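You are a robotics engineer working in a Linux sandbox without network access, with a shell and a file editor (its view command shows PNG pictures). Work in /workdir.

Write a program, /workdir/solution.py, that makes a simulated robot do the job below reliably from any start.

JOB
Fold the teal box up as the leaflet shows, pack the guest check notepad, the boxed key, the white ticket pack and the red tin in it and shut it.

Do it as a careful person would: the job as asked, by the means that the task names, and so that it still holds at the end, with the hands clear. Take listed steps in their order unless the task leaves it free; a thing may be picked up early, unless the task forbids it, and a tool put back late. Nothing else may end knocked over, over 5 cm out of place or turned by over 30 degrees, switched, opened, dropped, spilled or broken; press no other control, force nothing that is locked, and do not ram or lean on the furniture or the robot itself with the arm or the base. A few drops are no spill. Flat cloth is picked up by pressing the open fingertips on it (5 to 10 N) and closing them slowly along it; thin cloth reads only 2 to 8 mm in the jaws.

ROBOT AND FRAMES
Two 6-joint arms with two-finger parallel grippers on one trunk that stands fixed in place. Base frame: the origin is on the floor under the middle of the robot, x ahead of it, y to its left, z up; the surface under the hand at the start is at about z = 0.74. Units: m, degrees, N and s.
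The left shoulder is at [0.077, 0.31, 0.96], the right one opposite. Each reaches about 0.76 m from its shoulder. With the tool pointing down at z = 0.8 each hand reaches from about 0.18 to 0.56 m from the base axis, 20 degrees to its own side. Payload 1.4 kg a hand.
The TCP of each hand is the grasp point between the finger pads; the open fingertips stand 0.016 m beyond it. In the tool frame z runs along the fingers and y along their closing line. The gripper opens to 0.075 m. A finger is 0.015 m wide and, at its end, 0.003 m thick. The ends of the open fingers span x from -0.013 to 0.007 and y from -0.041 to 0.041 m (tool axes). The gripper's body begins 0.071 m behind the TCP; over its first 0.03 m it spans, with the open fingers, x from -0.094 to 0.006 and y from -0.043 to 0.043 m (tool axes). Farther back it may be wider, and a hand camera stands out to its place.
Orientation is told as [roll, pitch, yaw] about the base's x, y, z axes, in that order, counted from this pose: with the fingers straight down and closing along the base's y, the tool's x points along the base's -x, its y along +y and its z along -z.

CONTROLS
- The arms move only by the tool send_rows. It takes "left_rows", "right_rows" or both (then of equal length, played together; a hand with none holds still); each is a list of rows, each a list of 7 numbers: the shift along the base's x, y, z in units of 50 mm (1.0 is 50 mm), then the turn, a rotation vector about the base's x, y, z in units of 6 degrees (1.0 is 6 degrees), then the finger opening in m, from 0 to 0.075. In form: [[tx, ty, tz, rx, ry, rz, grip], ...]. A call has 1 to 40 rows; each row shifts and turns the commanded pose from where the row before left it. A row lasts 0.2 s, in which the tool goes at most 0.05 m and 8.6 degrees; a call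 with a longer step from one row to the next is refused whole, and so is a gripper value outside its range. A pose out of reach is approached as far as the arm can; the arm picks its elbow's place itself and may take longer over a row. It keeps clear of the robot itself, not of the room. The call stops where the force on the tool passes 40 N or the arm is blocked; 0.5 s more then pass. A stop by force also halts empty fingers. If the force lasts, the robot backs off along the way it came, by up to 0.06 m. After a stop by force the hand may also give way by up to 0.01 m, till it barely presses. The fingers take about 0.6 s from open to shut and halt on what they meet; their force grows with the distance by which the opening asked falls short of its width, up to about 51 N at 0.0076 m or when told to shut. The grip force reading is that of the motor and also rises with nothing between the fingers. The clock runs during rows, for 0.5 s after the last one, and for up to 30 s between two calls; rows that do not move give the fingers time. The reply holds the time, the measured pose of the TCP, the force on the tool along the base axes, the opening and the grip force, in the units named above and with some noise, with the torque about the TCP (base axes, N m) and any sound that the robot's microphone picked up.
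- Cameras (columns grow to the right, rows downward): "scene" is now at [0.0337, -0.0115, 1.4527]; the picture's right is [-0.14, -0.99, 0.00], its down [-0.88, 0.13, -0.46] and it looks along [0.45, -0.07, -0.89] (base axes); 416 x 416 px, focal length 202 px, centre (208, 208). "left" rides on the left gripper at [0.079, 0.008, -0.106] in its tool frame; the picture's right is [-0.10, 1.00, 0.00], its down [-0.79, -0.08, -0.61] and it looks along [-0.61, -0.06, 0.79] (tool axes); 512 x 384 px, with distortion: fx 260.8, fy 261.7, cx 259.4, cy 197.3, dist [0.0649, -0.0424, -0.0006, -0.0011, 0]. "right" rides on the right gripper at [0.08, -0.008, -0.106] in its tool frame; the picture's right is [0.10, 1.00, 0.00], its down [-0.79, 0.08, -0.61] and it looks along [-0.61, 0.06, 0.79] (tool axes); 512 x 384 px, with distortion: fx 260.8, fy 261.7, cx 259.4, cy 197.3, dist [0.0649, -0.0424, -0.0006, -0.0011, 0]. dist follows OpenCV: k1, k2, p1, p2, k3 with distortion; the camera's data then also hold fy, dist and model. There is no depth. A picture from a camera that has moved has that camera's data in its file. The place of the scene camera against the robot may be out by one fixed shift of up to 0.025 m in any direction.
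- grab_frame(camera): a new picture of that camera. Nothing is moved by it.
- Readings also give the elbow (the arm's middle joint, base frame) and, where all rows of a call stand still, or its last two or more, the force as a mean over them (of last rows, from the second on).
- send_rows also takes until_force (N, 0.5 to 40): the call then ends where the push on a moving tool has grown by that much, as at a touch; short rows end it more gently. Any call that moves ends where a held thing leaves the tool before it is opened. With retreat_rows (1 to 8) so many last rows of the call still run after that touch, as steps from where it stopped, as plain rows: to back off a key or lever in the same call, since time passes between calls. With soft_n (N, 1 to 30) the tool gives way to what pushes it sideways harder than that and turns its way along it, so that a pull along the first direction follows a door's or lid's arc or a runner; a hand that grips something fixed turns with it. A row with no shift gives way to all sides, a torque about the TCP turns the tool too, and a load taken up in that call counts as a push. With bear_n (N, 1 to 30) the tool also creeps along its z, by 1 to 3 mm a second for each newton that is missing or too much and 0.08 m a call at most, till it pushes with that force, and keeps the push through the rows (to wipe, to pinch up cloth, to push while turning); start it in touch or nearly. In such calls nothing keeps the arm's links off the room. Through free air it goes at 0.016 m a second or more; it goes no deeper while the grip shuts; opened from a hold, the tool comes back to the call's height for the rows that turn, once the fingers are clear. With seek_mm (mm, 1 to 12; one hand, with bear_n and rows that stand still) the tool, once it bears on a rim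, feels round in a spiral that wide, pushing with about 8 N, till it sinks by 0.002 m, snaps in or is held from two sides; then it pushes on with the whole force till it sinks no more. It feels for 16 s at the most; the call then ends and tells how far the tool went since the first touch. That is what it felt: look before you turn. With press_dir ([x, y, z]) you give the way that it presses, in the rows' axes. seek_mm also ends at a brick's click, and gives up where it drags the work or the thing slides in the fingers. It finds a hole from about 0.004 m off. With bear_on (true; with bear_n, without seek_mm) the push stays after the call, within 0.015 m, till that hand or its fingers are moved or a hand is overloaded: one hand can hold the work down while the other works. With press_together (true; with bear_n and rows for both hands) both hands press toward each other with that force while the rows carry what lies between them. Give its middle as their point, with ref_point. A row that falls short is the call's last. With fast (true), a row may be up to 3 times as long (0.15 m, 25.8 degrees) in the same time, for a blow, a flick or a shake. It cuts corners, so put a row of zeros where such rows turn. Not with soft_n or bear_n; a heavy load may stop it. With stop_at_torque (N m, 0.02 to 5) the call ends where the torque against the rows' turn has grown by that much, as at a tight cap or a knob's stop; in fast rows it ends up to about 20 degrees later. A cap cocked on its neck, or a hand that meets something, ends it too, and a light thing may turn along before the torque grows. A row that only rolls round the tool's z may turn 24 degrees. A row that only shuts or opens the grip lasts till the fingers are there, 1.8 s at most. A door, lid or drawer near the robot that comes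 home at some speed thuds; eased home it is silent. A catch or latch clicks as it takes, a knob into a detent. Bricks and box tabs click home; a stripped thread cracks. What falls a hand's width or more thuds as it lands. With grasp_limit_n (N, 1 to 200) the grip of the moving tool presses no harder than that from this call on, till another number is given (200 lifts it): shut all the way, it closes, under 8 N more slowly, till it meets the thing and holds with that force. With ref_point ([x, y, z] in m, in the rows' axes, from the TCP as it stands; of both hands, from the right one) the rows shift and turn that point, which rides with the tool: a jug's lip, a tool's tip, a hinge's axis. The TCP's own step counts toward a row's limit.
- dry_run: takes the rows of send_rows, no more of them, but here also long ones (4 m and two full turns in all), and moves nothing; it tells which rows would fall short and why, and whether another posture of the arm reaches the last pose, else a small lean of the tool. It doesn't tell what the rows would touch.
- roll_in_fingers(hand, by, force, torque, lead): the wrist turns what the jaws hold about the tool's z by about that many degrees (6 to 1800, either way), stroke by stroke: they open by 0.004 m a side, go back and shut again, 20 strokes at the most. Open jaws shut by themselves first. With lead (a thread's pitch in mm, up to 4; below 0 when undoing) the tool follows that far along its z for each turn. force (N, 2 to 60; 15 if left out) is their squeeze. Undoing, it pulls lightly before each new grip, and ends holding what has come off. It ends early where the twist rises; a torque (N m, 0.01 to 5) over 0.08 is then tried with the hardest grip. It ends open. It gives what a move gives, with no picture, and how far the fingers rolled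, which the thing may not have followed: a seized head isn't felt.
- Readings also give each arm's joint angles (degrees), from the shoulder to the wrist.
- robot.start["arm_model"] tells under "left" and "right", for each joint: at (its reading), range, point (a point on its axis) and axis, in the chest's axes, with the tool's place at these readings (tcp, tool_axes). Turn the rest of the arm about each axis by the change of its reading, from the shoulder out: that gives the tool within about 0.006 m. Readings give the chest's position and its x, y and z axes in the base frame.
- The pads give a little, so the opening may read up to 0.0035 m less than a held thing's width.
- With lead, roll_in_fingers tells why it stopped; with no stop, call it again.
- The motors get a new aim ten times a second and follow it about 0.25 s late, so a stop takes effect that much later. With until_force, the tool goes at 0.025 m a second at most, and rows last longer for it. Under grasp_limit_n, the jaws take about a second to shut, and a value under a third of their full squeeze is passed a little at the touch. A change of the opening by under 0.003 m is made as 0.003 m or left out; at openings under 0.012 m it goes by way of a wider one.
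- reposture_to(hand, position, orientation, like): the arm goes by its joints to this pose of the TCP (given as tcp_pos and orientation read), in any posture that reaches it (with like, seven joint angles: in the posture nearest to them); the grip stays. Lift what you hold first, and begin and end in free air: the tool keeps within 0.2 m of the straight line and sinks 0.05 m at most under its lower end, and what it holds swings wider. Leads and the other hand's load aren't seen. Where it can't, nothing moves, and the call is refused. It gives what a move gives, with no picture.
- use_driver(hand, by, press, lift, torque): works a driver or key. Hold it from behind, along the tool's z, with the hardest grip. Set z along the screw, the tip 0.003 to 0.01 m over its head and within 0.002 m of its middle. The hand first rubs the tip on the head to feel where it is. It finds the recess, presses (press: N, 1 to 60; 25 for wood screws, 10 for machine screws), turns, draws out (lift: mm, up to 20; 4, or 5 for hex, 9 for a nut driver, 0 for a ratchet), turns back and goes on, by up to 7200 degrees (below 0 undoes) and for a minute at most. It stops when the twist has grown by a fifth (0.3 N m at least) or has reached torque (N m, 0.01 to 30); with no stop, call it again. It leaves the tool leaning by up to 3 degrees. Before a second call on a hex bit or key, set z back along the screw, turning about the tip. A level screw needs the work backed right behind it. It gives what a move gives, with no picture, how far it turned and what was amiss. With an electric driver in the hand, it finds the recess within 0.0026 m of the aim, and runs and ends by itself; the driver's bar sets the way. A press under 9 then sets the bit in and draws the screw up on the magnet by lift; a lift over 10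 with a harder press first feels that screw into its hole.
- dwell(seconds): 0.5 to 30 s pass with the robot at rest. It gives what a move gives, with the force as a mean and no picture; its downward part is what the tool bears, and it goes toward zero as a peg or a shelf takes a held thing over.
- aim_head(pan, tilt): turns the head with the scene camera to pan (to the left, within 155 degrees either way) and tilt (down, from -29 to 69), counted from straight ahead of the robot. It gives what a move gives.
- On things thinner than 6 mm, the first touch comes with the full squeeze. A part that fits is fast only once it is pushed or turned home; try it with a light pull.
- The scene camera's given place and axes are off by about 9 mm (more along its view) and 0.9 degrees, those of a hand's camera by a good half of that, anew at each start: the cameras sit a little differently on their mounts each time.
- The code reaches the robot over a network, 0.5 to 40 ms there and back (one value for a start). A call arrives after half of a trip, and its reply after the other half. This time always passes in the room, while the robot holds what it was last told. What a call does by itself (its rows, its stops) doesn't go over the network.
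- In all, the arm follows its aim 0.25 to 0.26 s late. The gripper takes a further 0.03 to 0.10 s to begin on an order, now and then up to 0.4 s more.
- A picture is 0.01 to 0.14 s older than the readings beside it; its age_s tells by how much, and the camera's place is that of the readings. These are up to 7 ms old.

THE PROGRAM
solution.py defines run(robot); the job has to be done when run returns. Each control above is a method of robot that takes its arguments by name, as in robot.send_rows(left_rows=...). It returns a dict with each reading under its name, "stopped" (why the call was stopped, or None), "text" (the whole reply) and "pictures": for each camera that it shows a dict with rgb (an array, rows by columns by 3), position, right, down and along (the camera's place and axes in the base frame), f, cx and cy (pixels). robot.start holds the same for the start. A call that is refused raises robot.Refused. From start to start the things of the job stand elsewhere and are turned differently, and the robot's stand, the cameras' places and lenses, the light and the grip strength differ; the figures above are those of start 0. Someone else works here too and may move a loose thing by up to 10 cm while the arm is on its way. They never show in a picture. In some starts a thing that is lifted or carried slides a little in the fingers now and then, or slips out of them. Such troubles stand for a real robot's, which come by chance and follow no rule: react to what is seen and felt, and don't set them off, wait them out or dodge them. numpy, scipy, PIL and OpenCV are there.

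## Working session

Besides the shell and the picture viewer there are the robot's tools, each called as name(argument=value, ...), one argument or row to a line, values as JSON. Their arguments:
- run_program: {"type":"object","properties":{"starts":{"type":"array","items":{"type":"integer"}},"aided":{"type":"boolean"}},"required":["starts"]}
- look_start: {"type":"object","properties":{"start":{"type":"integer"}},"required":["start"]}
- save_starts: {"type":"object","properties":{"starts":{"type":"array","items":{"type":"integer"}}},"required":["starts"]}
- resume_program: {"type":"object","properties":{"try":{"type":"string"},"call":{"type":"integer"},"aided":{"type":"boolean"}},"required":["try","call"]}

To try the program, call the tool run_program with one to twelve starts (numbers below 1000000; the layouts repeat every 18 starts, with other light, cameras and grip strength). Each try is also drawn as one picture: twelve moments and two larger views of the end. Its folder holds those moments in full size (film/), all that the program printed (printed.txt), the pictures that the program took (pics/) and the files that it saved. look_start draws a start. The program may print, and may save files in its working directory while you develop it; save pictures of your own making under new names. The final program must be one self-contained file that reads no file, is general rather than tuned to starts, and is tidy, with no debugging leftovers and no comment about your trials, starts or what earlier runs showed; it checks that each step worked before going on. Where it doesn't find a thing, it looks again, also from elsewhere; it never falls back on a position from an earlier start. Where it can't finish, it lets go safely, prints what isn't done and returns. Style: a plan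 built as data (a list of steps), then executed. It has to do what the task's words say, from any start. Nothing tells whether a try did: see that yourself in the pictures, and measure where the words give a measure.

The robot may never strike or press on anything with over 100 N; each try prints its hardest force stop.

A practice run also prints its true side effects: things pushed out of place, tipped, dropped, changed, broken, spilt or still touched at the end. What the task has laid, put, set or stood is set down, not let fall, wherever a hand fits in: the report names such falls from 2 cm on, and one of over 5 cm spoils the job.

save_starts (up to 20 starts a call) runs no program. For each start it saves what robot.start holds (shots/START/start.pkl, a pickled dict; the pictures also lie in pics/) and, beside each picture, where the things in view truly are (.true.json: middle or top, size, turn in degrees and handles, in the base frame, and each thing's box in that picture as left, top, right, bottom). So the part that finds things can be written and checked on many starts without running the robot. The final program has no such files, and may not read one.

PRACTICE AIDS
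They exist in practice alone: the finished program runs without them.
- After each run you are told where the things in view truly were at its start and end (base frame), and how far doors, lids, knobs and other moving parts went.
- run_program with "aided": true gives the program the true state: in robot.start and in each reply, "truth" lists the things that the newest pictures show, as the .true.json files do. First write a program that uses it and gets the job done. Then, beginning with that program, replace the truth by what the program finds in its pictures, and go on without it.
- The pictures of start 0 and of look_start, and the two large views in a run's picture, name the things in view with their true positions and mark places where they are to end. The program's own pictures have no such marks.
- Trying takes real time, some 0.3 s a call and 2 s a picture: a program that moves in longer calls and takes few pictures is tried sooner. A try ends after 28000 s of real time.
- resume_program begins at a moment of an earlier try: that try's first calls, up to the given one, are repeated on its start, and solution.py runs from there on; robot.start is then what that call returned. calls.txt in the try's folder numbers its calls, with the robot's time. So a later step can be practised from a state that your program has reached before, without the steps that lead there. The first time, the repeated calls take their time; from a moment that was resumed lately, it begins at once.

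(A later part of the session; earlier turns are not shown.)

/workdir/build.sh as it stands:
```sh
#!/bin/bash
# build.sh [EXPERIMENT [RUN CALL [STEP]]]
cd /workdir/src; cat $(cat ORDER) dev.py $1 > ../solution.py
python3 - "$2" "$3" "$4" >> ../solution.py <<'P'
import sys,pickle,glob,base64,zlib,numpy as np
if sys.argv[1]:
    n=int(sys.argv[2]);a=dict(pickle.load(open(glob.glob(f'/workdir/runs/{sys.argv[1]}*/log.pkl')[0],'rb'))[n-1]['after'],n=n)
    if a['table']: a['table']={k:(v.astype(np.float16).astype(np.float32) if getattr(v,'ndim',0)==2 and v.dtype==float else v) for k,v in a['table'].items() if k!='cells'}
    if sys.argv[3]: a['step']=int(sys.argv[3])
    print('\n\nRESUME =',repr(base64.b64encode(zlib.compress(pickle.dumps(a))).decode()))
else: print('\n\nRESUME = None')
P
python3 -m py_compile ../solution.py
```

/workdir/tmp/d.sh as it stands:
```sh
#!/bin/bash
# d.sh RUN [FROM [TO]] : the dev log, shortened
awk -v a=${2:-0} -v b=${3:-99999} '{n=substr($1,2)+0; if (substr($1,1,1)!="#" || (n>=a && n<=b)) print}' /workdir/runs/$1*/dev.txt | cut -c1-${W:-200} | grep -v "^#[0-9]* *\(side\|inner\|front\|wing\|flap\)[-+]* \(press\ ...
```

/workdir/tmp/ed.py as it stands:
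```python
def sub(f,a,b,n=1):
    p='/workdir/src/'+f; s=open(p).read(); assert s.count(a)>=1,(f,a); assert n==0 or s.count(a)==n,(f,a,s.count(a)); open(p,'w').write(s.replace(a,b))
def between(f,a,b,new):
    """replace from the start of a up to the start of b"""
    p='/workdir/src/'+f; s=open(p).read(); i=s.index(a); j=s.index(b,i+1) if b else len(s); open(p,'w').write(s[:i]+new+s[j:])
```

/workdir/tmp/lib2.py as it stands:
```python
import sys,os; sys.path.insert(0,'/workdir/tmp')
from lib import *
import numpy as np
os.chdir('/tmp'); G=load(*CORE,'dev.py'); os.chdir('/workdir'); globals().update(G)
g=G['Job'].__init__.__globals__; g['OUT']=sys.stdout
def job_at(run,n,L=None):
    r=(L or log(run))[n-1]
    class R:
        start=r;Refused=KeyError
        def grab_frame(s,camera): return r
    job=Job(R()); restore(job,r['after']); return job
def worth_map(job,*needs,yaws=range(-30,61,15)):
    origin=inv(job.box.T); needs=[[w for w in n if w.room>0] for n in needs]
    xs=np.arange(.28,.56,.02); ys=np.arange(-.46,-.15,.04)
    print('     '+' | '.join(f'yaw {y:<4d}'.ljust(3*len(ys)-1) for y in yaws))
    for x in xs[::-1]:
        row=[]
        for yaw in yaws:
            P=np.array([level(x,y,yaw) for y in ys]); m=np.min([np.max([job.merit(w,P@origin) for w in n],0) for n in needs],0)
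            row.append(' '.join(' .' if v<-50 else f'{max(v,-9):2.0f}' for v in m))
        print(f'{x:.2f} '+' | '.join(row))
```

```bash
cd /workdir; tmp/d.sh 059 | grep -v "spot\|see.*shares \[0.[6-9][0-9]*\] "
```

```text
#341 STEP 6 fold up the second wing t=593
#341  arrange fold_panel (0.538,-0.340,41) worth 9.6 best 12.0 (0.530,-0.340,35) gain -0.2
#341  choose the wing+ right wing+ along 0.215 slant 0 flip -1 cost 0.0 room 30 merit 12.0
#350    wing+ leant [-15   0  41  17] lean 16.7 gap 58.3 8.3 F [ 1  0 21] 0.57 
#351    wing+ leant [-10   1  22  18] lean 27.8 gap 36.6 0.0 F [ 2 -1 14] 0.16 
#362    wing+ climbed [-2 37 -1 37] lean -0.8 gap 0.9 51.3 F [1 0 7] 0.07 front ear-:90 wing+:88 front ear+:90 (0.537,-0.340,42)
#365    wing+ held [-21  31 -20  31] lean 31.1 gap 0.9 51.4 F [0 1 6] -0.08 front ear-:90 wing+:121 front ear+:90 (0.537,-0.340,42)
#371   see right (0.532,-0.343,41) shares [0.85, 0.71, 0.7] err [1 1 0] wing+:71>66/66 front ear+:83>83/90
#374    wing+ pinned [-32   1  43   0] lean -0.8 gap 75.0 0.1 F [-3  0 14] 0.48 
#377    wing+ swept [-32   1 -18  12] lean 37.7 gap 18.3 0.0 F [ 1  1 12] -0.04 front ear-:90 wing+:145 front ear+:90 (0.534,-0.343,41)
#381   see right (0.533,-0.343,41) shares [0.76, 0.67] err [-1  0  0] wing+:89>86/86 front ear+:83>83/90
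#381 STEP 7 fold up the flap t=652
#381  arrange fold_panel (0.533,-0.343,41) worth 10.5 best 12.0 (0.530,-0.340,35) gain -1.2
#381  choose the flap right flap along 0.000 slant 0 flip 1 cost 0.0 room 16 merit 12.0
#389    flap leant [-11   2  43  18] lean 17.2 gap 56.7 9.6 F [ 2  2 19] 0.67 
#390    flap leant [-8  2 37 27] lean 29.4 gap 51.2 6.2 F [ 0  0 20] 0.38 
#401    flap climbed [-5 36 -4 36] lean -1.0 gap 0.9 51.4 F [ 0 -1  6] 0.11 flap:88 front ear-:90 front ear+:90 (0.535,-0.346,41)
#404    flap held [-13  35 -12  35] lean 15.4 gap 0.9 51.4 F [0 0 4] -0.01 flap:105 front ear-:90 front ear+:90 (0.535,-0.348,41)
#410   see right (0.535,-0.348,40) shares [0.78, 0.45, 0.43] err [ 1  3 -1] flap:61>62/61 front ear+:83>83/90
#410 STEP 8 fold up the back wall t=693
#410  arrange fold_back (0.535,-0.348,40) worth -106.4 best 12.0 (0.500,-0.340,35) gain 115.6
#410  slide right side- along 0.000 slant 0 flip -1 cost 0.0 room 99 (0.535,-0.348,40) -> (0.500,-0.340,35)
#420  arrange fold_back (0.502,-0.339,35) worth 11.9 best 12.0 (0.500,-0.340,35) gain -2.4
#420  choose the front wall right front along 0.000 slant 15 flip -1 cost 3.0 room 30 merit 8.9
#427    front tipping [-28  81 -22  83] lean 19.2 gap 5.9 51.7 F [0 0 1] 0.19 back:14 lid:4 front ear-:90 front ear+:90 (0.493,-0.332,35)
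#429    front tipping [-64 130 -59 134] lean 40.8 gap 6.2 51.4 F [1 0 5] 0.71 back:21 lid:16 front ear-:90 front ear+:90 (0.485,-0.318,36)
#431    front tipping [-115  148 -112  153] lean 62.8 gap 5.9 51.3 F [-1  0  1] 0.13 top:84 inner:97 back:56 lid:5 front ear-:90 back ear-:88 front ear+:90 back ear+:88 (0.477,-0.300,36)
#433    front tipping [-170  150 -169  156] lean 84.4 gap 5.9 51.2 F [0 1 2] 0.12 top:83 inner:97 back:81 lid:4 front ear-:90 back ear-:89 front ear+:90 back ear+:89 (0.463,-0.279,36)
#435    front tipped [-170  150 -169  156] lean 84.4 gap 5.9 51.4 F [0 0 3] 0.08 top:83 inner:97 back:81 lid:4 front ear-:90 back ear-:89 front ear+:90 back ear+:89 (0.463,-0.279,36)
#437    front back [ 1 38  7 38] lean 0.3 gap 5.9 51.0 F [-1 -1  0] -0.06 top:83 inner:98 lid:4 front ear-:90 front ear+:90 (0.502,-0.341,35)
#441   see (0.500,-0.339,35) shares [0.7, 0.42] err [0 2 0] back:33>33/31 front ear+:83>83/90
#441 STEP 9 seat the front wall t=745
#441  arrange seat_ridge (0.500,-0.339,35) worth -107.8 best 12.0 (0.410,-0.340,45) gain 116.4
#441  slide right side- along 0.000 slant 0 flip -1 cost 0.0 room 99 (0.500,-0.339,35) -> (0.410,-0.340,45)
#451  arrange seat_ridge (0.413,-0.338,44) worth 11.7 best 12.0 (0.410,-0.340,45) gain -2.2
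#451  choose the front wall right -1 cost 0.0 room 99 merit 8.7
#456    front heel 0 [-14  74  17  74] lean 0.2 gap 30.1 0.1 F [ 0  0 -1] 0.01 top:82 inner:98 front ear-:90 front ear+:90 (0.411,-0.338,45)
#458    front heel 0 [-13  37  17  37] lean 0.4 gap 30.1 0.0 F [ 0  0 -1] 0.01 top:82 inner:98 front ear-:90 front ear+:90 (0.411,-0.338,45)
#460    front heel 8 [-16  25  14  25] lean -0.5 gap 30.1 0.5 F [ 0 -1 10] -0.03 top:82 inner:98 front ear-:90 front ear+:90 (0.411,-0.338,45)
#462    front heel 15 [-16  23  14  22] lean -0.9 gap 30.1 0.4 F [ 0 -1 16] -0.05 top:83 inner:98 front ear-:90 front ear+:90 (0.411,-0.338,45)
#464    front heel 25 [-18  19  12  18] lean -1.7 gap 30.1 0.5 F [-1 -3 24] -0.12 front ear-:90 front ear+:90 (0.411,-0.338,45)
#466    front heel 0 [-16  31  14  31] lean -0.2 gap 30.1 0.1 F [ 0  1 -1] -0.02 front ear-:90 front ear+:90 (0.411,-0.338,45)
#469 STEP 10 lay the box ready for packing t=779
#469  arrange lay_ready (0.411,-0.336,44) worth -101.0 best 12.0 (0.410,-0.340,30) gain 110.2
#469  slide right side- along 0.000 slant 0 flip -1 cost 0.0 room 99 (0.411,-0.336,44) -> (0.410,-0.340,30)
#479  arrange lay_ready (0.412,-0.339,31) worth 11.7 best 12.0 (0.410,-0.340,30) gain -2.2
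#479 STEP 11 pack the guest check notepad t=791
#482  carry guest check notepad left 10 cost 2.0 room 99 merit 31.2 (0.531,0.175,18) -> (0.445,-0.010,-60)
#494  carry guest check notepad right 0 cost 0.0 room 99 merit 12.0 (0.447,-0.012,120) -> (0.393,-0.309,-149)
#507 STEP 12 pack the boxed key t=843
#510  carry boxed key right 30 cost 6.0 room 99 merit 6.0 (0.384,0.142,78) -> (0.423,-0.355,31)
#522 STEP 13 pack the white ticket pack t=871
#525  choose the white ticket pack left 35 cost 7.0 room 30 merit 4.2
#533  carry white ticket pack left 0 cost 0.0 room 99 merit 39.0 (0.507,0.223,114) -> (0.370,0.090,120)
#545  carry white ticket pack right 0 cost 0.0 room 99 merit 10.9 (0.372,0.086,117) -> (0.423,-0.356,-148)
#558 STEP 14 pack the red tin t=941
#561  carry red tin left 0 cost 0.0 room 99 merit 39.0 (0.408,0.250,0) -> (0.370,0.090,-30)
#573  carry red tin right 0 cost 0.0 room 99 merit 12.0 (0.370,0.090,0) -> (0.393,-0.306,32)
#586 STEP 15 shut the lid t=990
#586  choose the lid right front along 0.000 slant 15 flip -1 cost 3.0 room 99 merit 8.9
#589    front pushed [-41 115  34 121] lean 4.9 gap 75.0 0.8 F [-1 -1  1] 0.06 back:90 front ear-:90 back ear-:90 front ear+:90 (0.416,-0.342,32)
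#589  choose the back wall left  cost 0.0 room 99 merit 12.0
#593    front tuck [-41 113  13 113] lean 0.4 gap 53.9 0.2 F [ 0 -1  1] -0.05 back:90 front ear-:90 back ear-:90 front ear+:90 back ear+:90 (0.416,-0.343,32)
#595    front tuck [-42 111  11 103] lean -8.8 gap 53.9 0.1 F [-1  0  0] -0.02 back:90 flap:69 front ear-:90 back ear-:90 front ear+:90 back ear+:90 (0.416,-0.343,32)
#597    front tuck [-46 109   3  93] lean -19.2 gap 51.2 0.0 F [-1  0  0] -0.03 lid:69 flap:80 front ear-:90 back ear-:89 front ear+:90 back ear+:89 (0.416,-0.343,32)
#599    front tuck [-46 108 -10  92] lean -24.2 gap 39.1 0.4 F [0 0 1] -0.07 lid:70 flap:92 front ear-:90 back ear-:89 front ear+:90 back ear+:89 (0.413,-0.337,32)
#601    front tuck [-45 105 -14  91] lean -24.8 gap 34.1 0.2 F [0 0 1] -0.02 lid:71 flap:97 front ear-:90 back ear-:89 front ear+:90 back ear+:89 (0.413,-0.337,32)
#603    front tuck [-40  90 -10  73] lean -29.7 gap 34.1 1.1 F [ 0 -1  1] -0.04 lid:78 flap:97 front ear-:90 back ear-:89 front ear+:90 back ear+:89 (0.413,-0.336,32)
#605    front tuck [-38  76  -8  60] lean -27.8 gap 33.5 0.7 F [1 0 0] 0.00 lid:84 flap:93 front ear-:90 back ear-:90 front ear+:90 back ear+:90 (0.413,-0.336,32)
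#607    front tuck [-43  75   5  67] lean -8.6 gap 48.7 0.1 F [2 0 0] 0.01 lid:84 flap:93 front ear-:90 back ear-:90 front ear+:90 back ear+:90 (0.413,-0.336,31)
#609    front tuck [-44  75  22  86] lean 9.6 gap 66.3 0.0 F [1 0 0] 0.02 lid:84 flap:93 front ear-:90 back ear-:90 front ear+:90 back ear+:90 (0.413,-0.336,31)
#612    front lowered [-42  59  23  72] lean 11.6 gap 66.3 0.0 F [0 0 1] 0.04 lid:92 flap:88 front ear-:90 back ear-:90 front ear+:90 back ear+:90 (0.413,-0.336,31)
#618   see right (0.412,-0.334,31) shares [0.38, 0.36, 0.39, 0.62] err [0 2 0] back:84>89/88 lid:60>91/92 flap:61>88/88 front ear+:83>83/90
#619 END t=1070 None
```

```bash
cd /workdir
./build.sh
```

```text
(no output)
```

run_program(
  starts=[1,3,5,8,9,12],
  aided=true,
)

```text
start 1: the program ran to its end; ended at 731 s after 493 calls; force stops 1, the hardest at 42 N; side effects: none; picture: runs/060_start1/film.png
truly, at the start (base frame, m): teal box middle [0.343, -0.285, 0.741], turned 16.0 degrees; guest check notepad middle [0.361, 0.087, 0.749], turned -176.0 degrees; teal box inside top [0.342, -0.284, 0.742], turned 16.0 degrees; boxed key middle [0.237, 0.056, 0.75], turned -81.0 degrees; white ticket pack middle [0.497, 0.046, 0.748], turned 26.0 degrees; red tin middle [0.491, -0.046, 0.748], turned -142.0 degrees; teal box lid flap middle [0.26, -0.001, 0.741], turned to -0.0 degrees (shut 90.0, open 0.0); teal box right lid wing middle [0.4, -0.055, 0.741], turned to 0.0 degrees (shut 90.0, open 0.0); teal box back wall middle [0.314, -0.187, 0.741], turned to -0.0 degrees (shut 90.0, open 0.0); teal box lid middle [0.287, -0.092, 0.741], turned to -0.0 degrees (shut 90.0, open 0.0); teal box left back ear middle [0.191, -0.223, 0.741], turned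 to 0.0 degrees (shut 90.0, open 0.0); teal box left lid wing middle [0.171, -0.122, 0.741], turned to 0.0 degrees (shut 90.0, open 0.0); teal box right back ear middle [0.437, -0.152, 0.741], turned to 0.0 degrees (shut 90.0, open 0.0); teal box left side middle [0.219, -0.321, 0.741], turned to -0.0 degrees (shut 90.0, open 0.0); teal box right side middle [0.466, -0.249, 0.741], turned to 0.0 degrees (shut 90.0, open 0.0); teal box front wall middle [0.371, -0.383, 0.741], turned to -0.0 degrees (shut 90.0, open 0.0)
truly, at the end (base frame, m): teal box middle [0.353, -0.243, 0.741], turned 0.0 degrees; guest check notepad middle [0.361, 0.142, 0.748], turned -90.0 degrees; teal box inside top [0.353, -0.242, 0.742], turned 0.0 degrees; boxed key middle [0.31, 0.092, 0.75], turned -25.0 degrees; white ticket pack middle [0.497, 0.046, 0.748], turned 26.0 degrees; red tin middle [0.531, -0.159, 0.748], turned -171.0 degrees; teal box inner wall middle [0.353, -0.363, 0.779], turned to 94.0 degrees (shut 90.0, open 0.0); teal box left front ear middle [0.273, -0.319, 0.774], turned to 82.3 degrees (shut 90.0, open 0.0); teal box wall top middle [0.353, -0.373, 0.754], turned to 10.6 degrees (shut 90.0, open 0.0); teal box front wall middle [0.353, -0.344, 0.747], turned to 12.3 degrees (shut 90.0, open 0.0); teal box left side middle [0.245, -0.243, 0.768], turned to 76.0 degrees (shut 90.0, open 0.0); teal box right front ear middle [0.438, -0.317, 0.778], turned to 86.2 degrees (shut 90.0, open 0.0); teal box left back ear middle [0.274, -0.166, 0.775], turned to 81.6 degrees (shut 90.0, open 0.0); short divider middle [0.266, -0.725, 0.755], turned -90.0 degrees; short divider middle [0.3, -0.725, 0.755], turned -90.0 degrees; teal box right side middle [0.465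, -0.243, 0.766], turned to 65.9 degrees (shut 90.0, open 0.0)
truly, parts that move: teal box lid flap turns from 90 (shut) to 0 (open) degrees: -0 at the start, -0.1 to 0.1 on the way, -0 at the end; teal box right lid wing turns from 90 (shut) to 0 (open) degrees: 0 at the start, 0 to 0.2 on the way, 0.2 at the end; teal box back wall turns from 90 (shut) to 0 (open) degrees: -0 at the start, -1.4 to 1.5 on the way, -0.1 at the end; teal box lid turns from 90 (shut) to 0 (open) degrees: -0 at the start, -0.2 to 0.9 on the way, 0.1 at the end; teal box left back ear turns from 90 (shut) to 0 (open) degrees: 0 at the start, -0.1 to 139.7 on the way, 81.6 at the end; teal box left lid wing turns from 90 (shut) to 0 (open) degrees: 0 at the start, 0 to 0.2 on the way, 0.2 at the end; teal box right back ear turns from 90 (shut) to 0 (open) degrees: 0 at the start, -1.3 to 139 on the way, 81.1 at the end; teal box left side turns from 90 (shut) to 0 (open) degrees: -0 at the start, -0 to 134.2 on the way, 76 at the end
failed 486 the inner wall did not click home
Traceback (most recent call last):
  File "solution.py", line 1055, in worth
    merit = np.min([np.max([job.merit(way, places @ origin) for way in need], 0) for need in needs], 0)
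                    ~~~~~~^^^^^^^^^^^^^^^^^^^^^^^^^^^^^^^^^^^^^^^^^^^^^^^^^^^^^^
ValueError: zero-size array to reduction operation maximum which has no identity

start 3: the program ran to its end; ended at 874 s after 572 calls; force stops 1, the hardest at 40 N; side effects: none; picture: runs/060_start3/film.png
truly, at the start (base frame, m): teal box middle [0.401, -0.252, 0.741], turned 6.0 degrees; guest check notepad middle [0.553, 0.141, 0.748], turned -83.0 degrees; teal box inside top [0.401, -0.251, 0.742], turned 6.0 degrees; boxed key middle [0.367, 0.183, 0.748], turned -108.0 degrees; white ticket pack middle [0.571, 0.24, 0.748], turned 32.0 degrees; red tin middle [0.51, 0.055, 0.748], turned -13.0 degrees; teal box left lid wing middle [0.26, -0.062, 0.741], turned to 0.0 degrees (shut 90.0, open 0.0); teal box left back ear middle [0.262, -0.165, 0.741], turned to 0.0 degrees (shut 90.0, open 0.0); teal box lid middle [0.379, -0.052, 0.741], turned to 0.0 degrees (shut 90.0, open 0.0); teal box back wall middle [0.39, -0.15, 0.741], turned to -0.0 degrees (shut 90.0, open 0.0); teal box lid flap middle [0.369, 0.042, 0.741], turned to -0.0 degrees (shut 90.0, open 0.0); teal box left side middle [0.273, -0.266, 0.741], turned to 0.0 degrees (shut 90.0, open 0.0); teal box right lid wing middle [0.497, -0.036, 0.741], turned to 0.0 degrees (shut 90.0, open 0.0); teal box right back ear middle [0.517, -0.137, 0.741], turned to 0.0 degrees (shut 90.0, open 0.0); teal box right side middle [0.529, -0.238, 0.741], turned to 0.0 degrees (shut 90.0, open 0.0); teal box left front ear middle [0.284, -0.367, 0.741], turned to -0.0 degrees (shut 90.0, open 0.0)
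truly, at the end (base frame, m): teal box middle [0.365, -0.191, 0.741], turned 6.0 degrees; guest check notepad middle [0.553, 0.141, 0.748], turned -83.0 degrees; teal box inside top [0.365, -0.19, 0.742], turned 6.0 degrees; boxed key middle [0.362, 0.203, 0.748], turned -114.0 degrees; white ticket pack middle [0.571, 0.24, 0.748], turned 32.0 degrees; red tin middle [0.497, 0.202, 0.748], turned 137.0 degrees; teal box inner wall middle [0.375, -0.298, 0.815], turned to 46.2 degrees (shut 90.0, open 0.0); teal box left front ear middle [0.294, -0.275, 0.774], turned to 82.3 degrees (shut 90.0, open 0.0); short divider middle [0.266, -0.625, 0.755], turned -90.0 degrees; teal box wall top middle [0.376, -0.301, 0.786], turned to 1.5 degrees (shut 90.0, open 0.0); short divider middle [0.3, -0.625, 0.755], turned -90.0 degrees; divider rest middle [0.3, -0.625, 0.746], turned -90.0 degrees; long divider middle [0.334, -0.625, 0.755], turned -90.0 degrees; teal box front wall middle [0.374, -0.283, 0.763], turned to 51.5 degrees (shut 90.0, open 0.0); teal box left side middle [0.258, -0.202, 0.768], turned to 76.4 degrees (shut 90.0, open 0.0); teal box right front ear middle [0.451, -0.26, 0.774], turned to 81.3 degrees (shut 90.0, open 0.0)
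truly, parts that move: teal box left lid wing turns from 90 (shut) to 0 (open) degrees: 0 at the start, 0 to 0.4 on the way, 0.4 at the end; teal box left back ear turns from 90 (shut) to 0 (open) degrees: 0 at the start, -3.9 to 139.5 on the way, 81.8 at the end; teal box lid turns from 90 (shut) to 0 (open) degrees: 0 at the start, -0.1 to 0.7 on the way, 0.1 at the end; teal box back wall turns from 90 (shut) to 0 (open) degrees: -0 at the start, -0.9 to 1.9 on the way, -0.1 at the end; teal box lid flap turns from 90 (shut) to 0 (open) degrees: -0 at the start, -0 to 0.3 on the way, 0.2 at the end; teal box left side turns from 90 (shut) to 0 (open) degrees: 0 at the start, 0 to 139.8 on the way, 76.4 at the end; teal box right lid wing turns from 90 (shut) to 0 (open) degrees: 0 at the start, 0 to 0.2 on the way, 0.2 at the end; teal box right back ear turns from 90 (shut) to 0 (open) degrees: 0 at the start, -3.8 to 124.1 on the way, 66.7 at the end
failed 41 the guest check notepad was not found
failed 83 the guest check notepad was not found
failed 267 the side+ did not stay up
failed 383 the back ear- is not between the fingers
failed 406 the back ear- did not stay turned in
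failed 565 the inner wall did not click home
Traceback (most recent call last):
  File "solution.py", line 1055, in worth
    merit = np.min([np.max([job.merit(way, places @ origin) for way in need], 0) for need in needs], 0)
                    ~~~~~~^^^^^^^^^^^^^^^^^^^^^^^^^^^^^^^^^^^^^^^^^^^^^^^^^^^^^^
ValueError: zero-size array to reduction operation maximum which has no identity

start 5: the program ran to its end; ended at 863 s after 648 calls; force stops 1, the hardest at 41 N; side effects: none; picture: runs/060_start5/film.png
truly, at the start (base frame, m): teal box middle [0.424, -0.185, 0.741], turned -167.0 degrees; guest check notepad middle [0.521, 0.139, 0.748], turned -79.0 degrees; teal box inside top [0.424, -0.186, 0.742], turned -167.0 degrees; boxed key middle [0.365, 0.148, 0.748], turned 172.0 degrees; white ticket pack middle [0.651, 0.155, 0.748], turned 156.0 degrees; red tin middle [0.628, 0.068, 0.748], turned -110.0 degrees; teal box right front ear middle [0.276, -0.116, 0.741], turned to -0.0 degrees (shut 90.0, open 0.0); teal box front wall middle [0.4, -0.085, 0.741], turned to -0.0 degrees (shut 90.0, open 0.0); teal box wall top middle [0.393, -0.056, 0.741], turned to -0.0 degrees (shut 90.0, open 0.0); teal box inner wall middle [0.387, -0.028, 0.741], turned to -0.0 degrees (shut 90.0, open 0.0); teal box right side middle [0.299, -0.214, 0.741], turned to 0.0 degrees (shut 90.0, open 0.0); teal box left front ear middle [0.525, -0.057, 0.741], turned to -0.0 degrees (shut 90.0, open 0.0); teal box right back ear middle [0.322, -0.313, 0.741], turned to 0.0 degrees (shut 90.0, open 0.0); teal box back wall middle [0.447, -0.284, 0.741], turned to -0.0 degrees (shut 90.0, open 0.0); teal box left side middle [0.549, -0.155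, 0.741], turned to 0.0 degrees (shut 90.0, open 0.0); teal box left back ear middle [0.572, -0.254, 0.741], turned to 0.0 degrees (shut 90.0, open 0.0)
truly, at the end (base frame, m): teal box middle [0.335, -0.106, 0.741], turned 28.0 degrees; guest check notepad middle [0.521, 0.139, 0.748], turned -79.0 degrees; teal box inside top [0.335, -0.105, 0.742], turned 28.0 degrees; boxed key middle [0.372, 0.191, 0.748], turned 153.0 degrees; white ticket pack middle [0.651, 0.155, 0.748], turned 156.0 degrees; red tin middle [0.628, 0.068, 0.748], turned -110.0 degrees; short divider middle [0.366, -0.625, 0.755], turned -90.0 degrees; teal box left front ear middle [0.304, -0.209, 0.772], turned to 82.2 degrees (shut 90.0, open 0.0); teal box inner wall middle [0.394, -0.218, 0.79], turned to 73.1 degrees (shut 90.0, open 0.0); short divider middle [0.4, -0.625, 0.755], turned -90.0 degrees; divider rest middle [0.4, -0.625, 0.746], turned -90.0 degrees; teal box wall top middle [0.395, -0.219, 0.763], turned to 1.5 degrees (shut 90.0, open 0.0); long divider middle [0.434, -0.625, 0.755], turned -90.0 degrees; teal box front wall middle [0.382, -0.195, 0.751], turned to 22.0 degrees (shut 90.0, open 0.0); teal box left side middle [0.243, -0.155, 0.768], turned to 82.3 degrees (shut 90.0, open 0.0); teal box lid flap middle [0.198, 0.155, 0.741], turned to 0.7 degrees (shut 90.0, open 0.0)
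truly, parts that move: teal box right front ear turns from 90 (shut) to 0 (open) degrees: -0 at the start, -1.2 to 136 on the way, 79.5 at the end; teal box front wall turns from 90 (shut) to 0 (open) degrees: -0 at the start, -1.2 to 92.6 on the way, 22 at the end; teal box wall top turns from 90 (shut) to 0 (open) degrees: -0 at the start, -1.3 to 12.9 on the way, 1.5 at the end; teal box inner wall turns from 90 (shut) to 0 (open) degrees: -0 at the start, -0.6 to 130.7 on the way, 73.1 at the end; teal box right side turns from 90 (shut) to 0 (open) degrees: 0 at the start, 0 to 137.2 on the way, 81.4 at the end; teal box left front ear turns from 90 (shut) to 0 (open) degrees: -0 at the start, -2.4 to 140.1 on the way, 82.2 at the end; teal box right back ear turns from 90 (shut) to 0 (open) degrees: 0 at the start, -0.5 to 139.1 on the way, 81 at the end; teal box back wall turns from 90 (shut) to 0 (open) degrees: -0 at the start, -3.7 to 1.8 on the way, -0 at the end
failed 381 the fingers did not get hold of the inner
failed 641 the box does not look as it should
Traceback (most recent call last):
  File "solution.py", line 1055, in worth
    merit = np.min([np.max([job.merit(way, places @ origin) for way in need], 0) for need in needs], 0)
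                    ~~~~~~^^^^^^^^^^^^^^^^^^^^^^^^^^^^^^^^^^^^^^^^^^^^^^^^^^^^^^
ValueError: zero-size array to reduction operation maximum which has no identity

start 8: the program ran to its end; ended at 805 s after 523 calls; force stops 1, the hardest at 41 N; side effects: none; picture: runs/060_start8/film.png
truly, at the start (base frame, m): teal box middle [0.376, -0.389, 0.741], turned 2.0 degrees; guest check notepad middle [0.379, 0.043, 0.748], turned 139.0 degrees; teal box inside top [0.376, -0.388, 0.742], turned 2.0 degrees; boxed key middle [0.616, 0.057, 0.748], turned 48.0 degrees; white ticket pack middle [0.5, 0.131, 0.748], turned -98.0 degrees; red tin middle [0.517, -0.064, 0.748], turned 4.0 degrees; teal box left back ear middle [0.245, -0.292, 0.741], turned to 0.0 degrees (shut 90.0, open 0.0); teal box back wall middle [0.373, -0.287, 0.741], turned to -0.0 degrees (shut 90.0, open 0.0); teal box left lid wing middle [0.251, -0.189, 0.741], turned to 0.0 degrees (shut 90.0, open 0.0); teal box lid middle [0.37, -0.189, 0.741], turned to 0.0 degrees (shut 90.0, open 0.0); teal box left side middle [0.248, -0.394, 0.741], turned to 0.0 degrees (shut 90.0, open 0.0); teal box lid flap middle [0.367, -0.094, 0.741], turned to -0.0 degrees (shut 90.0, open 0.0); teal box right back ear middle [0.501, -0.284, 0.741], turned to 0.0 degrees (shut 90.0, open 0.0); teal box right lid wing middle [0.489, -0.181, 0.741], turned to 0.0 degrees (shut 90.0, open 0.0); teal box right side middle [0.505, -0.385, 0.741], turned to 0.0 degrees (shut 90.0, open 0.0); teal box left front ear middle [0.252, -0.495, 0.741], turned to -0.0 degrees (shut 90.0, open 0.0)
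truly, at the end (base frame, m): teal box middle [0.392, -0.325, 0.741], turned 28.0 degrees; guest check notepad middle [0.368, -0.295, 0.75], turned 119.0 degrees; teal box inside top [0.392, -0.324, 0.742], turned 28.0 degrees; boxed key middle [0.597, 0.046, 0.759], turned 48.0 degrees; white ticket pack middle [0.5, 0.131, 0.748], turned -98.0 degrees; red tin middle [0.517, -0.064, 0.748], turned 4.0 degrees; teal box left side middle [0.303, -0.372, 0.769], turned to 89.2 degrees (shut 90.0, open 0.0); teal box left back ear middle [0.294, -0.292, 0.769], turned to 84.4 degrees (shut 90.0, open 0.0); teal box wall top middle [0.426, -0.389, 0.796], turned to 89.1 degrees (shut 90.0, open 0.0); teal box left lid wing middle [0.221, -0.209, 0.817], turned to 86.6 degrees (shut 90.0, open 0.0); teal box inner wall middle [0.425, -0.387, 0.769], turned to 90.2 degrees (shut 90.0, open 0.0); teal box front wall middle [0.427, -0.391, 0.769], turned to 89.5 degrees (shut 90.0, open 0.0); teal box back wall middle [0.347, -0.237, 0.753], turned to 26.7 degrees (shut 90.0, open 0.0); teal box lid middle [0.306, -0.158, 0.796], turned to -1.2 degrees (shut 90.0, open 0.0); teal box right back ear middle [0.422, -0.225, 0.769], turned to 84.4 degrees (shut 90.0, open 0.0); teal box right side middle [0.482, -0.278, 0.769], turned to 89.2 degrees (shut 90.0, open 0.0)
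truly, parts that move: teal box left back ear turns from 90 (shut) to 0 (open) degrees: 0 at the start, -3.4 to 139.7 on the way, 84.4 at the end; teal box back wall turns from 90 (shut) to 0 (open) degrees: -0 at the start, -0.6 to 75.4 on the way, 26.7 at the end; teal box left lid wing turns from 90 (shut) to 0 (open) degrees: 0 at the start, 0 to 147.1 on the way, 86.6 at the end; teal box lid turns from 90 (shut) to 0 (open) degrees: 0 at the start, -1.2 to 9.4 on the way, -1.2 at the end; teal box left side turns from 90 (shut) to 0 (open) degrees: 0 at the start, 0 to 139.2 on the way, 89.2 at the end; teal box lid flap turns from 90 (shut) to 0 (open) degrees: -0 at the start, -0 to 103.4 on the way, 59.5 at the end; teal box right back ear turns from 90 (shut) to 0 (open) degrees: 0 at the start, -2.1 to 139.2 on the way, 84.4 at the end; teal box right lid wing turns from 90 (shut) to 0 (open) degrees: 0 at the start, 0 to 134.7 on the way, 79.4 at the end
failed 514 no hand gets at the boxed key
failed 517 no hand gets at the boxed key
failed 520 no hand gets at the boxed key
failed 523 no hand gets at the boxed key
STOPPED in step 12 no hand gets at the boxed key

start 9: the program ran to its end; ended at 684 s after 465 calls; force stops 0; side effects: order box lid is still touched; picture: runs/060_start9/film.png
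truly, at the start (base frame, m): teal box middle [0.486, -0.332, 0.741], turned 38.0 degrees; guest check notepad middle [0.552, 0.13, 0.748], turned -171.0 degrees; teal box inside top [0.485, -0.331, 0.742], turned 38.0 degrees; boxed key middle [0.4, 0.094, 0.748], turned 91.0 degrees; white ticket pack middle [0.681, 0.037, 0.748], turned -118.0 degrees; red tin middle [0.519, 0.012, 0.748], turned -148.0 degrees; teal box lid middle [0.363, -0.174, 0.741], turned to 0.0 degrees (shut 90.0, open 0.0); teal box left lid wing middle [0.267, -0.244, 0.741], turned to 0.0 degrees (shut 90.0, open 0.0); teal box back wall middle [0.423, -0.252, 0.741], turned to -0.0 degrees (shut 90.0, open 0.0); teal box lid flap middle [0.305, -0.099, 0.741], turned to 0.0 degrees (shut 90.0, open 0.0); teal box left back ear middle [0.322, -0.331, 0.741], turned to 0.0 degrees (shut 90.0, open 0.0); teal box right lid wing middle [0.454, -0.098, 0.741], turned to 0.0 degrees (shut 90.0, open 0.0); teal box right back ear middle [0.525, -0.173, 0.741], turned to 0.0 degrees (shut 90.0, open 0.0); teal box left side middle [0.384, -0.411, 0.741], turned to 0.0 degrees (shut 90.0, open 0.0); teal box right side middle [0.587, -0.253, 0.741], turned to -0.0 degrees (shut 90.0, open 0.0); teal box front wall middle [0.549, -0.413, 0.741], turned to -0.0 degrees (shut 90.0, open 0.0)
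truly, at the end (base frame, m): teal box middle [0.407, -0.342, 0.741], turned -2.0 degrees; guest check notepad middle [0.552, 0.13, 0.748], turned -171.0 degrees; teal box inside top [0.407, -0.341, 0.742], turned -2.0 degrees; boxed key middle [0.4, 0.094, 0.748], turned 91.0 degrees; white ticket pack middle [0.681, 0.037, 0.748], turned -118.0 degrees; red tin middle [0.519, 0.012, 0.748], turned -148.0 degrees; teal box right front ear middle [0.515, -0.446, 0.767], turned to -0.9 degrees (shut 90.0, open 0.0); teal box lid flap middle [0.415, -0.047, 0.741], turned to 0.3 degrees (shut 90.0, open 0.0); teal box lid middle [0.412, -0.141, 0.741], turned to -0.0 degrees (shut 90.0, open 0.0); teal box front wall middle [0.404, -0.444, 0.741], turned to 0.0 degrees (shut 90.0, open 0.0); teal box wall top middle [0.404, -0.474, 0.741], turned to 0.5 degrees (shut 90.0, open 0.0); teal box inner wall middle [0.403, -0.503, 0.747], turned to 12.6 degrees (shut 90.0, open 0.0); teal box left lid wing middle [0.294, -0.135, 0.741], turned to -0.0 degrees (shut 90.0, open 0.0); teal box right side middle [0.517, -0.345, 0.767], turned to 70.6 degrees (shut 90.0, open 0.0); teal box back wall middle [0.41, -0.24, 0.741], turned to -0.0 degrees (shut 90.0, open 0.0); teal box right lid wing middle [0.531, -0.141, 0.741], turned to 0.1 degrees (shut 90.0, open 0.0)
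truly, parts that move: teal box lid turns from 90 (shut) to 0 (open) degrees: 0 at the start, -0.2 to 0.1 on the way, -0 at the end; teal box left lid wing turns from 90 (shut) to 0 (open) degrees: 0 at the start, 0 to 0 on the way, -0 at the end; teal box back wall turns from 90 (shut) to 0 (open) degrees: -0 at the start, -0.5 to 0.3 on the way, -0 at the end; teal box lid flap turns from 90 (shut) to 0 (open) degrees: 0 at the start, 0 to 0.3 on the way, 0.3 at the end; teal box left back ear turns from 90 (shut) to 0 (open) degrees: 0 at the start, -0.9 to 0.3 on the way, -0.6 at the end; teal box right lid wing turns from 90 (shut) to 0 (open) degrees: 0 at the start, 0 to 0.1 on the way, 0.1 at the end; teal box right back ear turns from 90 (shut) to 0 (open) degrees: 0 at the start, -0.8 to 0.3 on the way, -0.7 at the end; teal box left side turns from 90 (shut) to 0 (open) degrees: 0 at the start, 0 to 137.6 on the way, 81.3 at the end
failed 170 the side+ did not stay up
failed 270 the front ear+ is not between the fingers
failed 335 the front ear+ is not between the fingers
failed 400 the front ear+ is not between the fingers
failed 465 the front ear+ is not between the fingers
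STOPPED in step 3 the front ear+ is not between the fingers

start 12: the program ran to its end; ended at 313 s after 167 calls; force stops 0; side effects: none; picture: runs/060_start12/film.png
truly, at the start (base frame, m): teal box middle [0.342, -0.277, 0.741], turned -9.0 degrees; guest check notepad middle [0.563, 0.017, 0.748], turned -119.0 degrees; teal box inside top [0.342, -0.276, 0.742], turned -9.0 degrees; boxed key middle [0.247, 0.076, 0.748], turned -99.0 degrees; white ticket pack middle [0.398, 0.131, 0.748], turned 80.0 degrees; red tin middle [0.239, -0.055, 0.75], turned -145.0 degrees; teal box back wall middle [0.359, -0.177, 0.741], turned to -0.0 degrees (shut 90.0, open 0.0); teal box left back ear middle [0.232, -0.156, 0.741], turned to 0.0 degrees (shut 90.0, open 0.0); teal box left side middle [0.215, -0.256, 0.741], turned to 0.0 degrees (shut 90.0, open 0.0); teal box lid middle [0.375, -0.079, 0.741], turned to 0.0 degrees (shut 90.0, open 0.0); teal box right back ear middle [0.485, -0.198, 0.741], turned to 0.0 degrees (shut 90.0, open 0.0); teal box right side middle [0.469, -0.299, 0.741], turned to -0.0 degrees (shut 90.0, open 0.0); teal box front wall middle [0.325, -0.378, 0.741], turned to -0.0 degrees (shut 90.0, open 0.0); teal box left lid wing middle [0.259, -0.056, 0.741], turned to -0.0 degrees (shut 90.0, open 0.0); teal box wall top middle [0.32, -0.408, 0.741], turned to -0.0 degrees (shut 90.0, open 0.0); teal box left front ear middle [0.199, -0.356, 0.741], turned to -0.0 degrees (shut 90.0, open 0.0)
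truly, at the end (base frame, m): teal box middle [0.342, -0.277, 0.741], turned -9.0 degrees; guest check notepad middle [0.563, 0.017, 0.748], turned -119.0 degrees; teal box inside top [0.342, -0.276, 0.742], turned -9.0 degrees; boxed key middle [0.247, 0.076, 0.748], turned -99.0 degrees; white ticket pack middle [0.398, 0.131, 0.748], turned 80.0 degrees; red tin middle [0.239, -0.055, 0.75], turned -145.0 degrees; teal box inner wall middle [0.316, -0.437, 0.741], turned to -0.0 degrees (shut 90.0, open 0.0); teal box wall top middle [0.32, -0.408, 0.741], turned to -0.0 degrees (shut 90.0, open 0.0); teal box left front ear middle [0.199, -0.356, 0.741], turned to -0.0 degrees (shut 90.0, open 0.0); teal box front wall middle [0.325, -0.378, 0.741], turned to -0.0 degrees (shut 90.0, open 0.0); teal box left side middle [0.215, -0.256, 0.741], turned to 0.0 degrees (shut 90.0, open 0.0); teal box right front ear middle [0.452, -0.399, 0.741], turned to -0.0 degrees (shut 90.0, open 0.0); short divider middle [0.266, -0.725, 0.755], turned -90.0 degrees; short divider middle [0.3, -0.725, 0.755], turned -90.0 degrees; teal box right side middle [0.469, -0.299, 0.741], turned to -0.0 degrees (shut 90.0, open 0.0); long divider middle [0.334, -0.725, 0.755], turned -90.0 degrees
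truly, parts that move: teal box back wall turns from 90 (shut) to 0 (open) degrees: -0 at the start, -0 to -0 on the way, -0 at the end; teal box left back ear turns from 90 (shut) to 0 (open) degrees: 0 at the start, 0 to 0 on the way, 0 at the end; teal box left side turns from 90 (shut) to 0 (open) degrees: 0 at the start, 0 to 0 on the way, 0 at the end; teal box lid turns from 90 (shut) to 0 (open) degrees: 0 at the start, 0 to 0 on the way, 0 at the end; teal box right back ear turns from 90 (shut) to 0 (open) degrees: 0 at the start, 0 to 0 on the way, 0 at the end; teal box right side turns from 90 (shut) to 0 (open) degrees: -0 at the start, -0 to -0 on the way, -0 at the end; teal box front wall turns from 90 (shut) to 0 (open) degrees: -0 at the start, -0 to -0 on the way, -0 at the end; teal box left lid wing turns from 90 (shut) to 0 (open) degrees: -0 at the start, -0 to -0 on the way, -0 at the end
failed 41 the red tin was not found
failed 83 the red tin was not found
failed 125 the red tin was not found
failed 167 the red tin was not found
STOPPED in step 0 the red tin was not found
```

```bash
cd /workdir; ls runs | tail -7
```

```text
059_start0
060_start1
060_start12
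060_start3
060_start5
060_start8
060_start9
```

```bash
cd /workdir; wc -l src/*.py; ls runs | tail -12
```

```text
   72 src/body.py
   79 src/box.py
  123 src/calib.py
   53 src/cam.py
  170 src/dev.py
    4 src/e_survey.py
  138 src/fit.py
  415 src/fold.py
  218 src/job.py
  122 src/kin.py
  245 src/pack.py
   71 src/plan.py
  161 src/rig.py
   85 src/shut.py
  114 src/table.py
 2070 total
054_start0
055_start0
056_start0
057_start0
058_start0
059_start0
060_start1
060_start12
060_start3
060_start5
060_start8
060_start9
```

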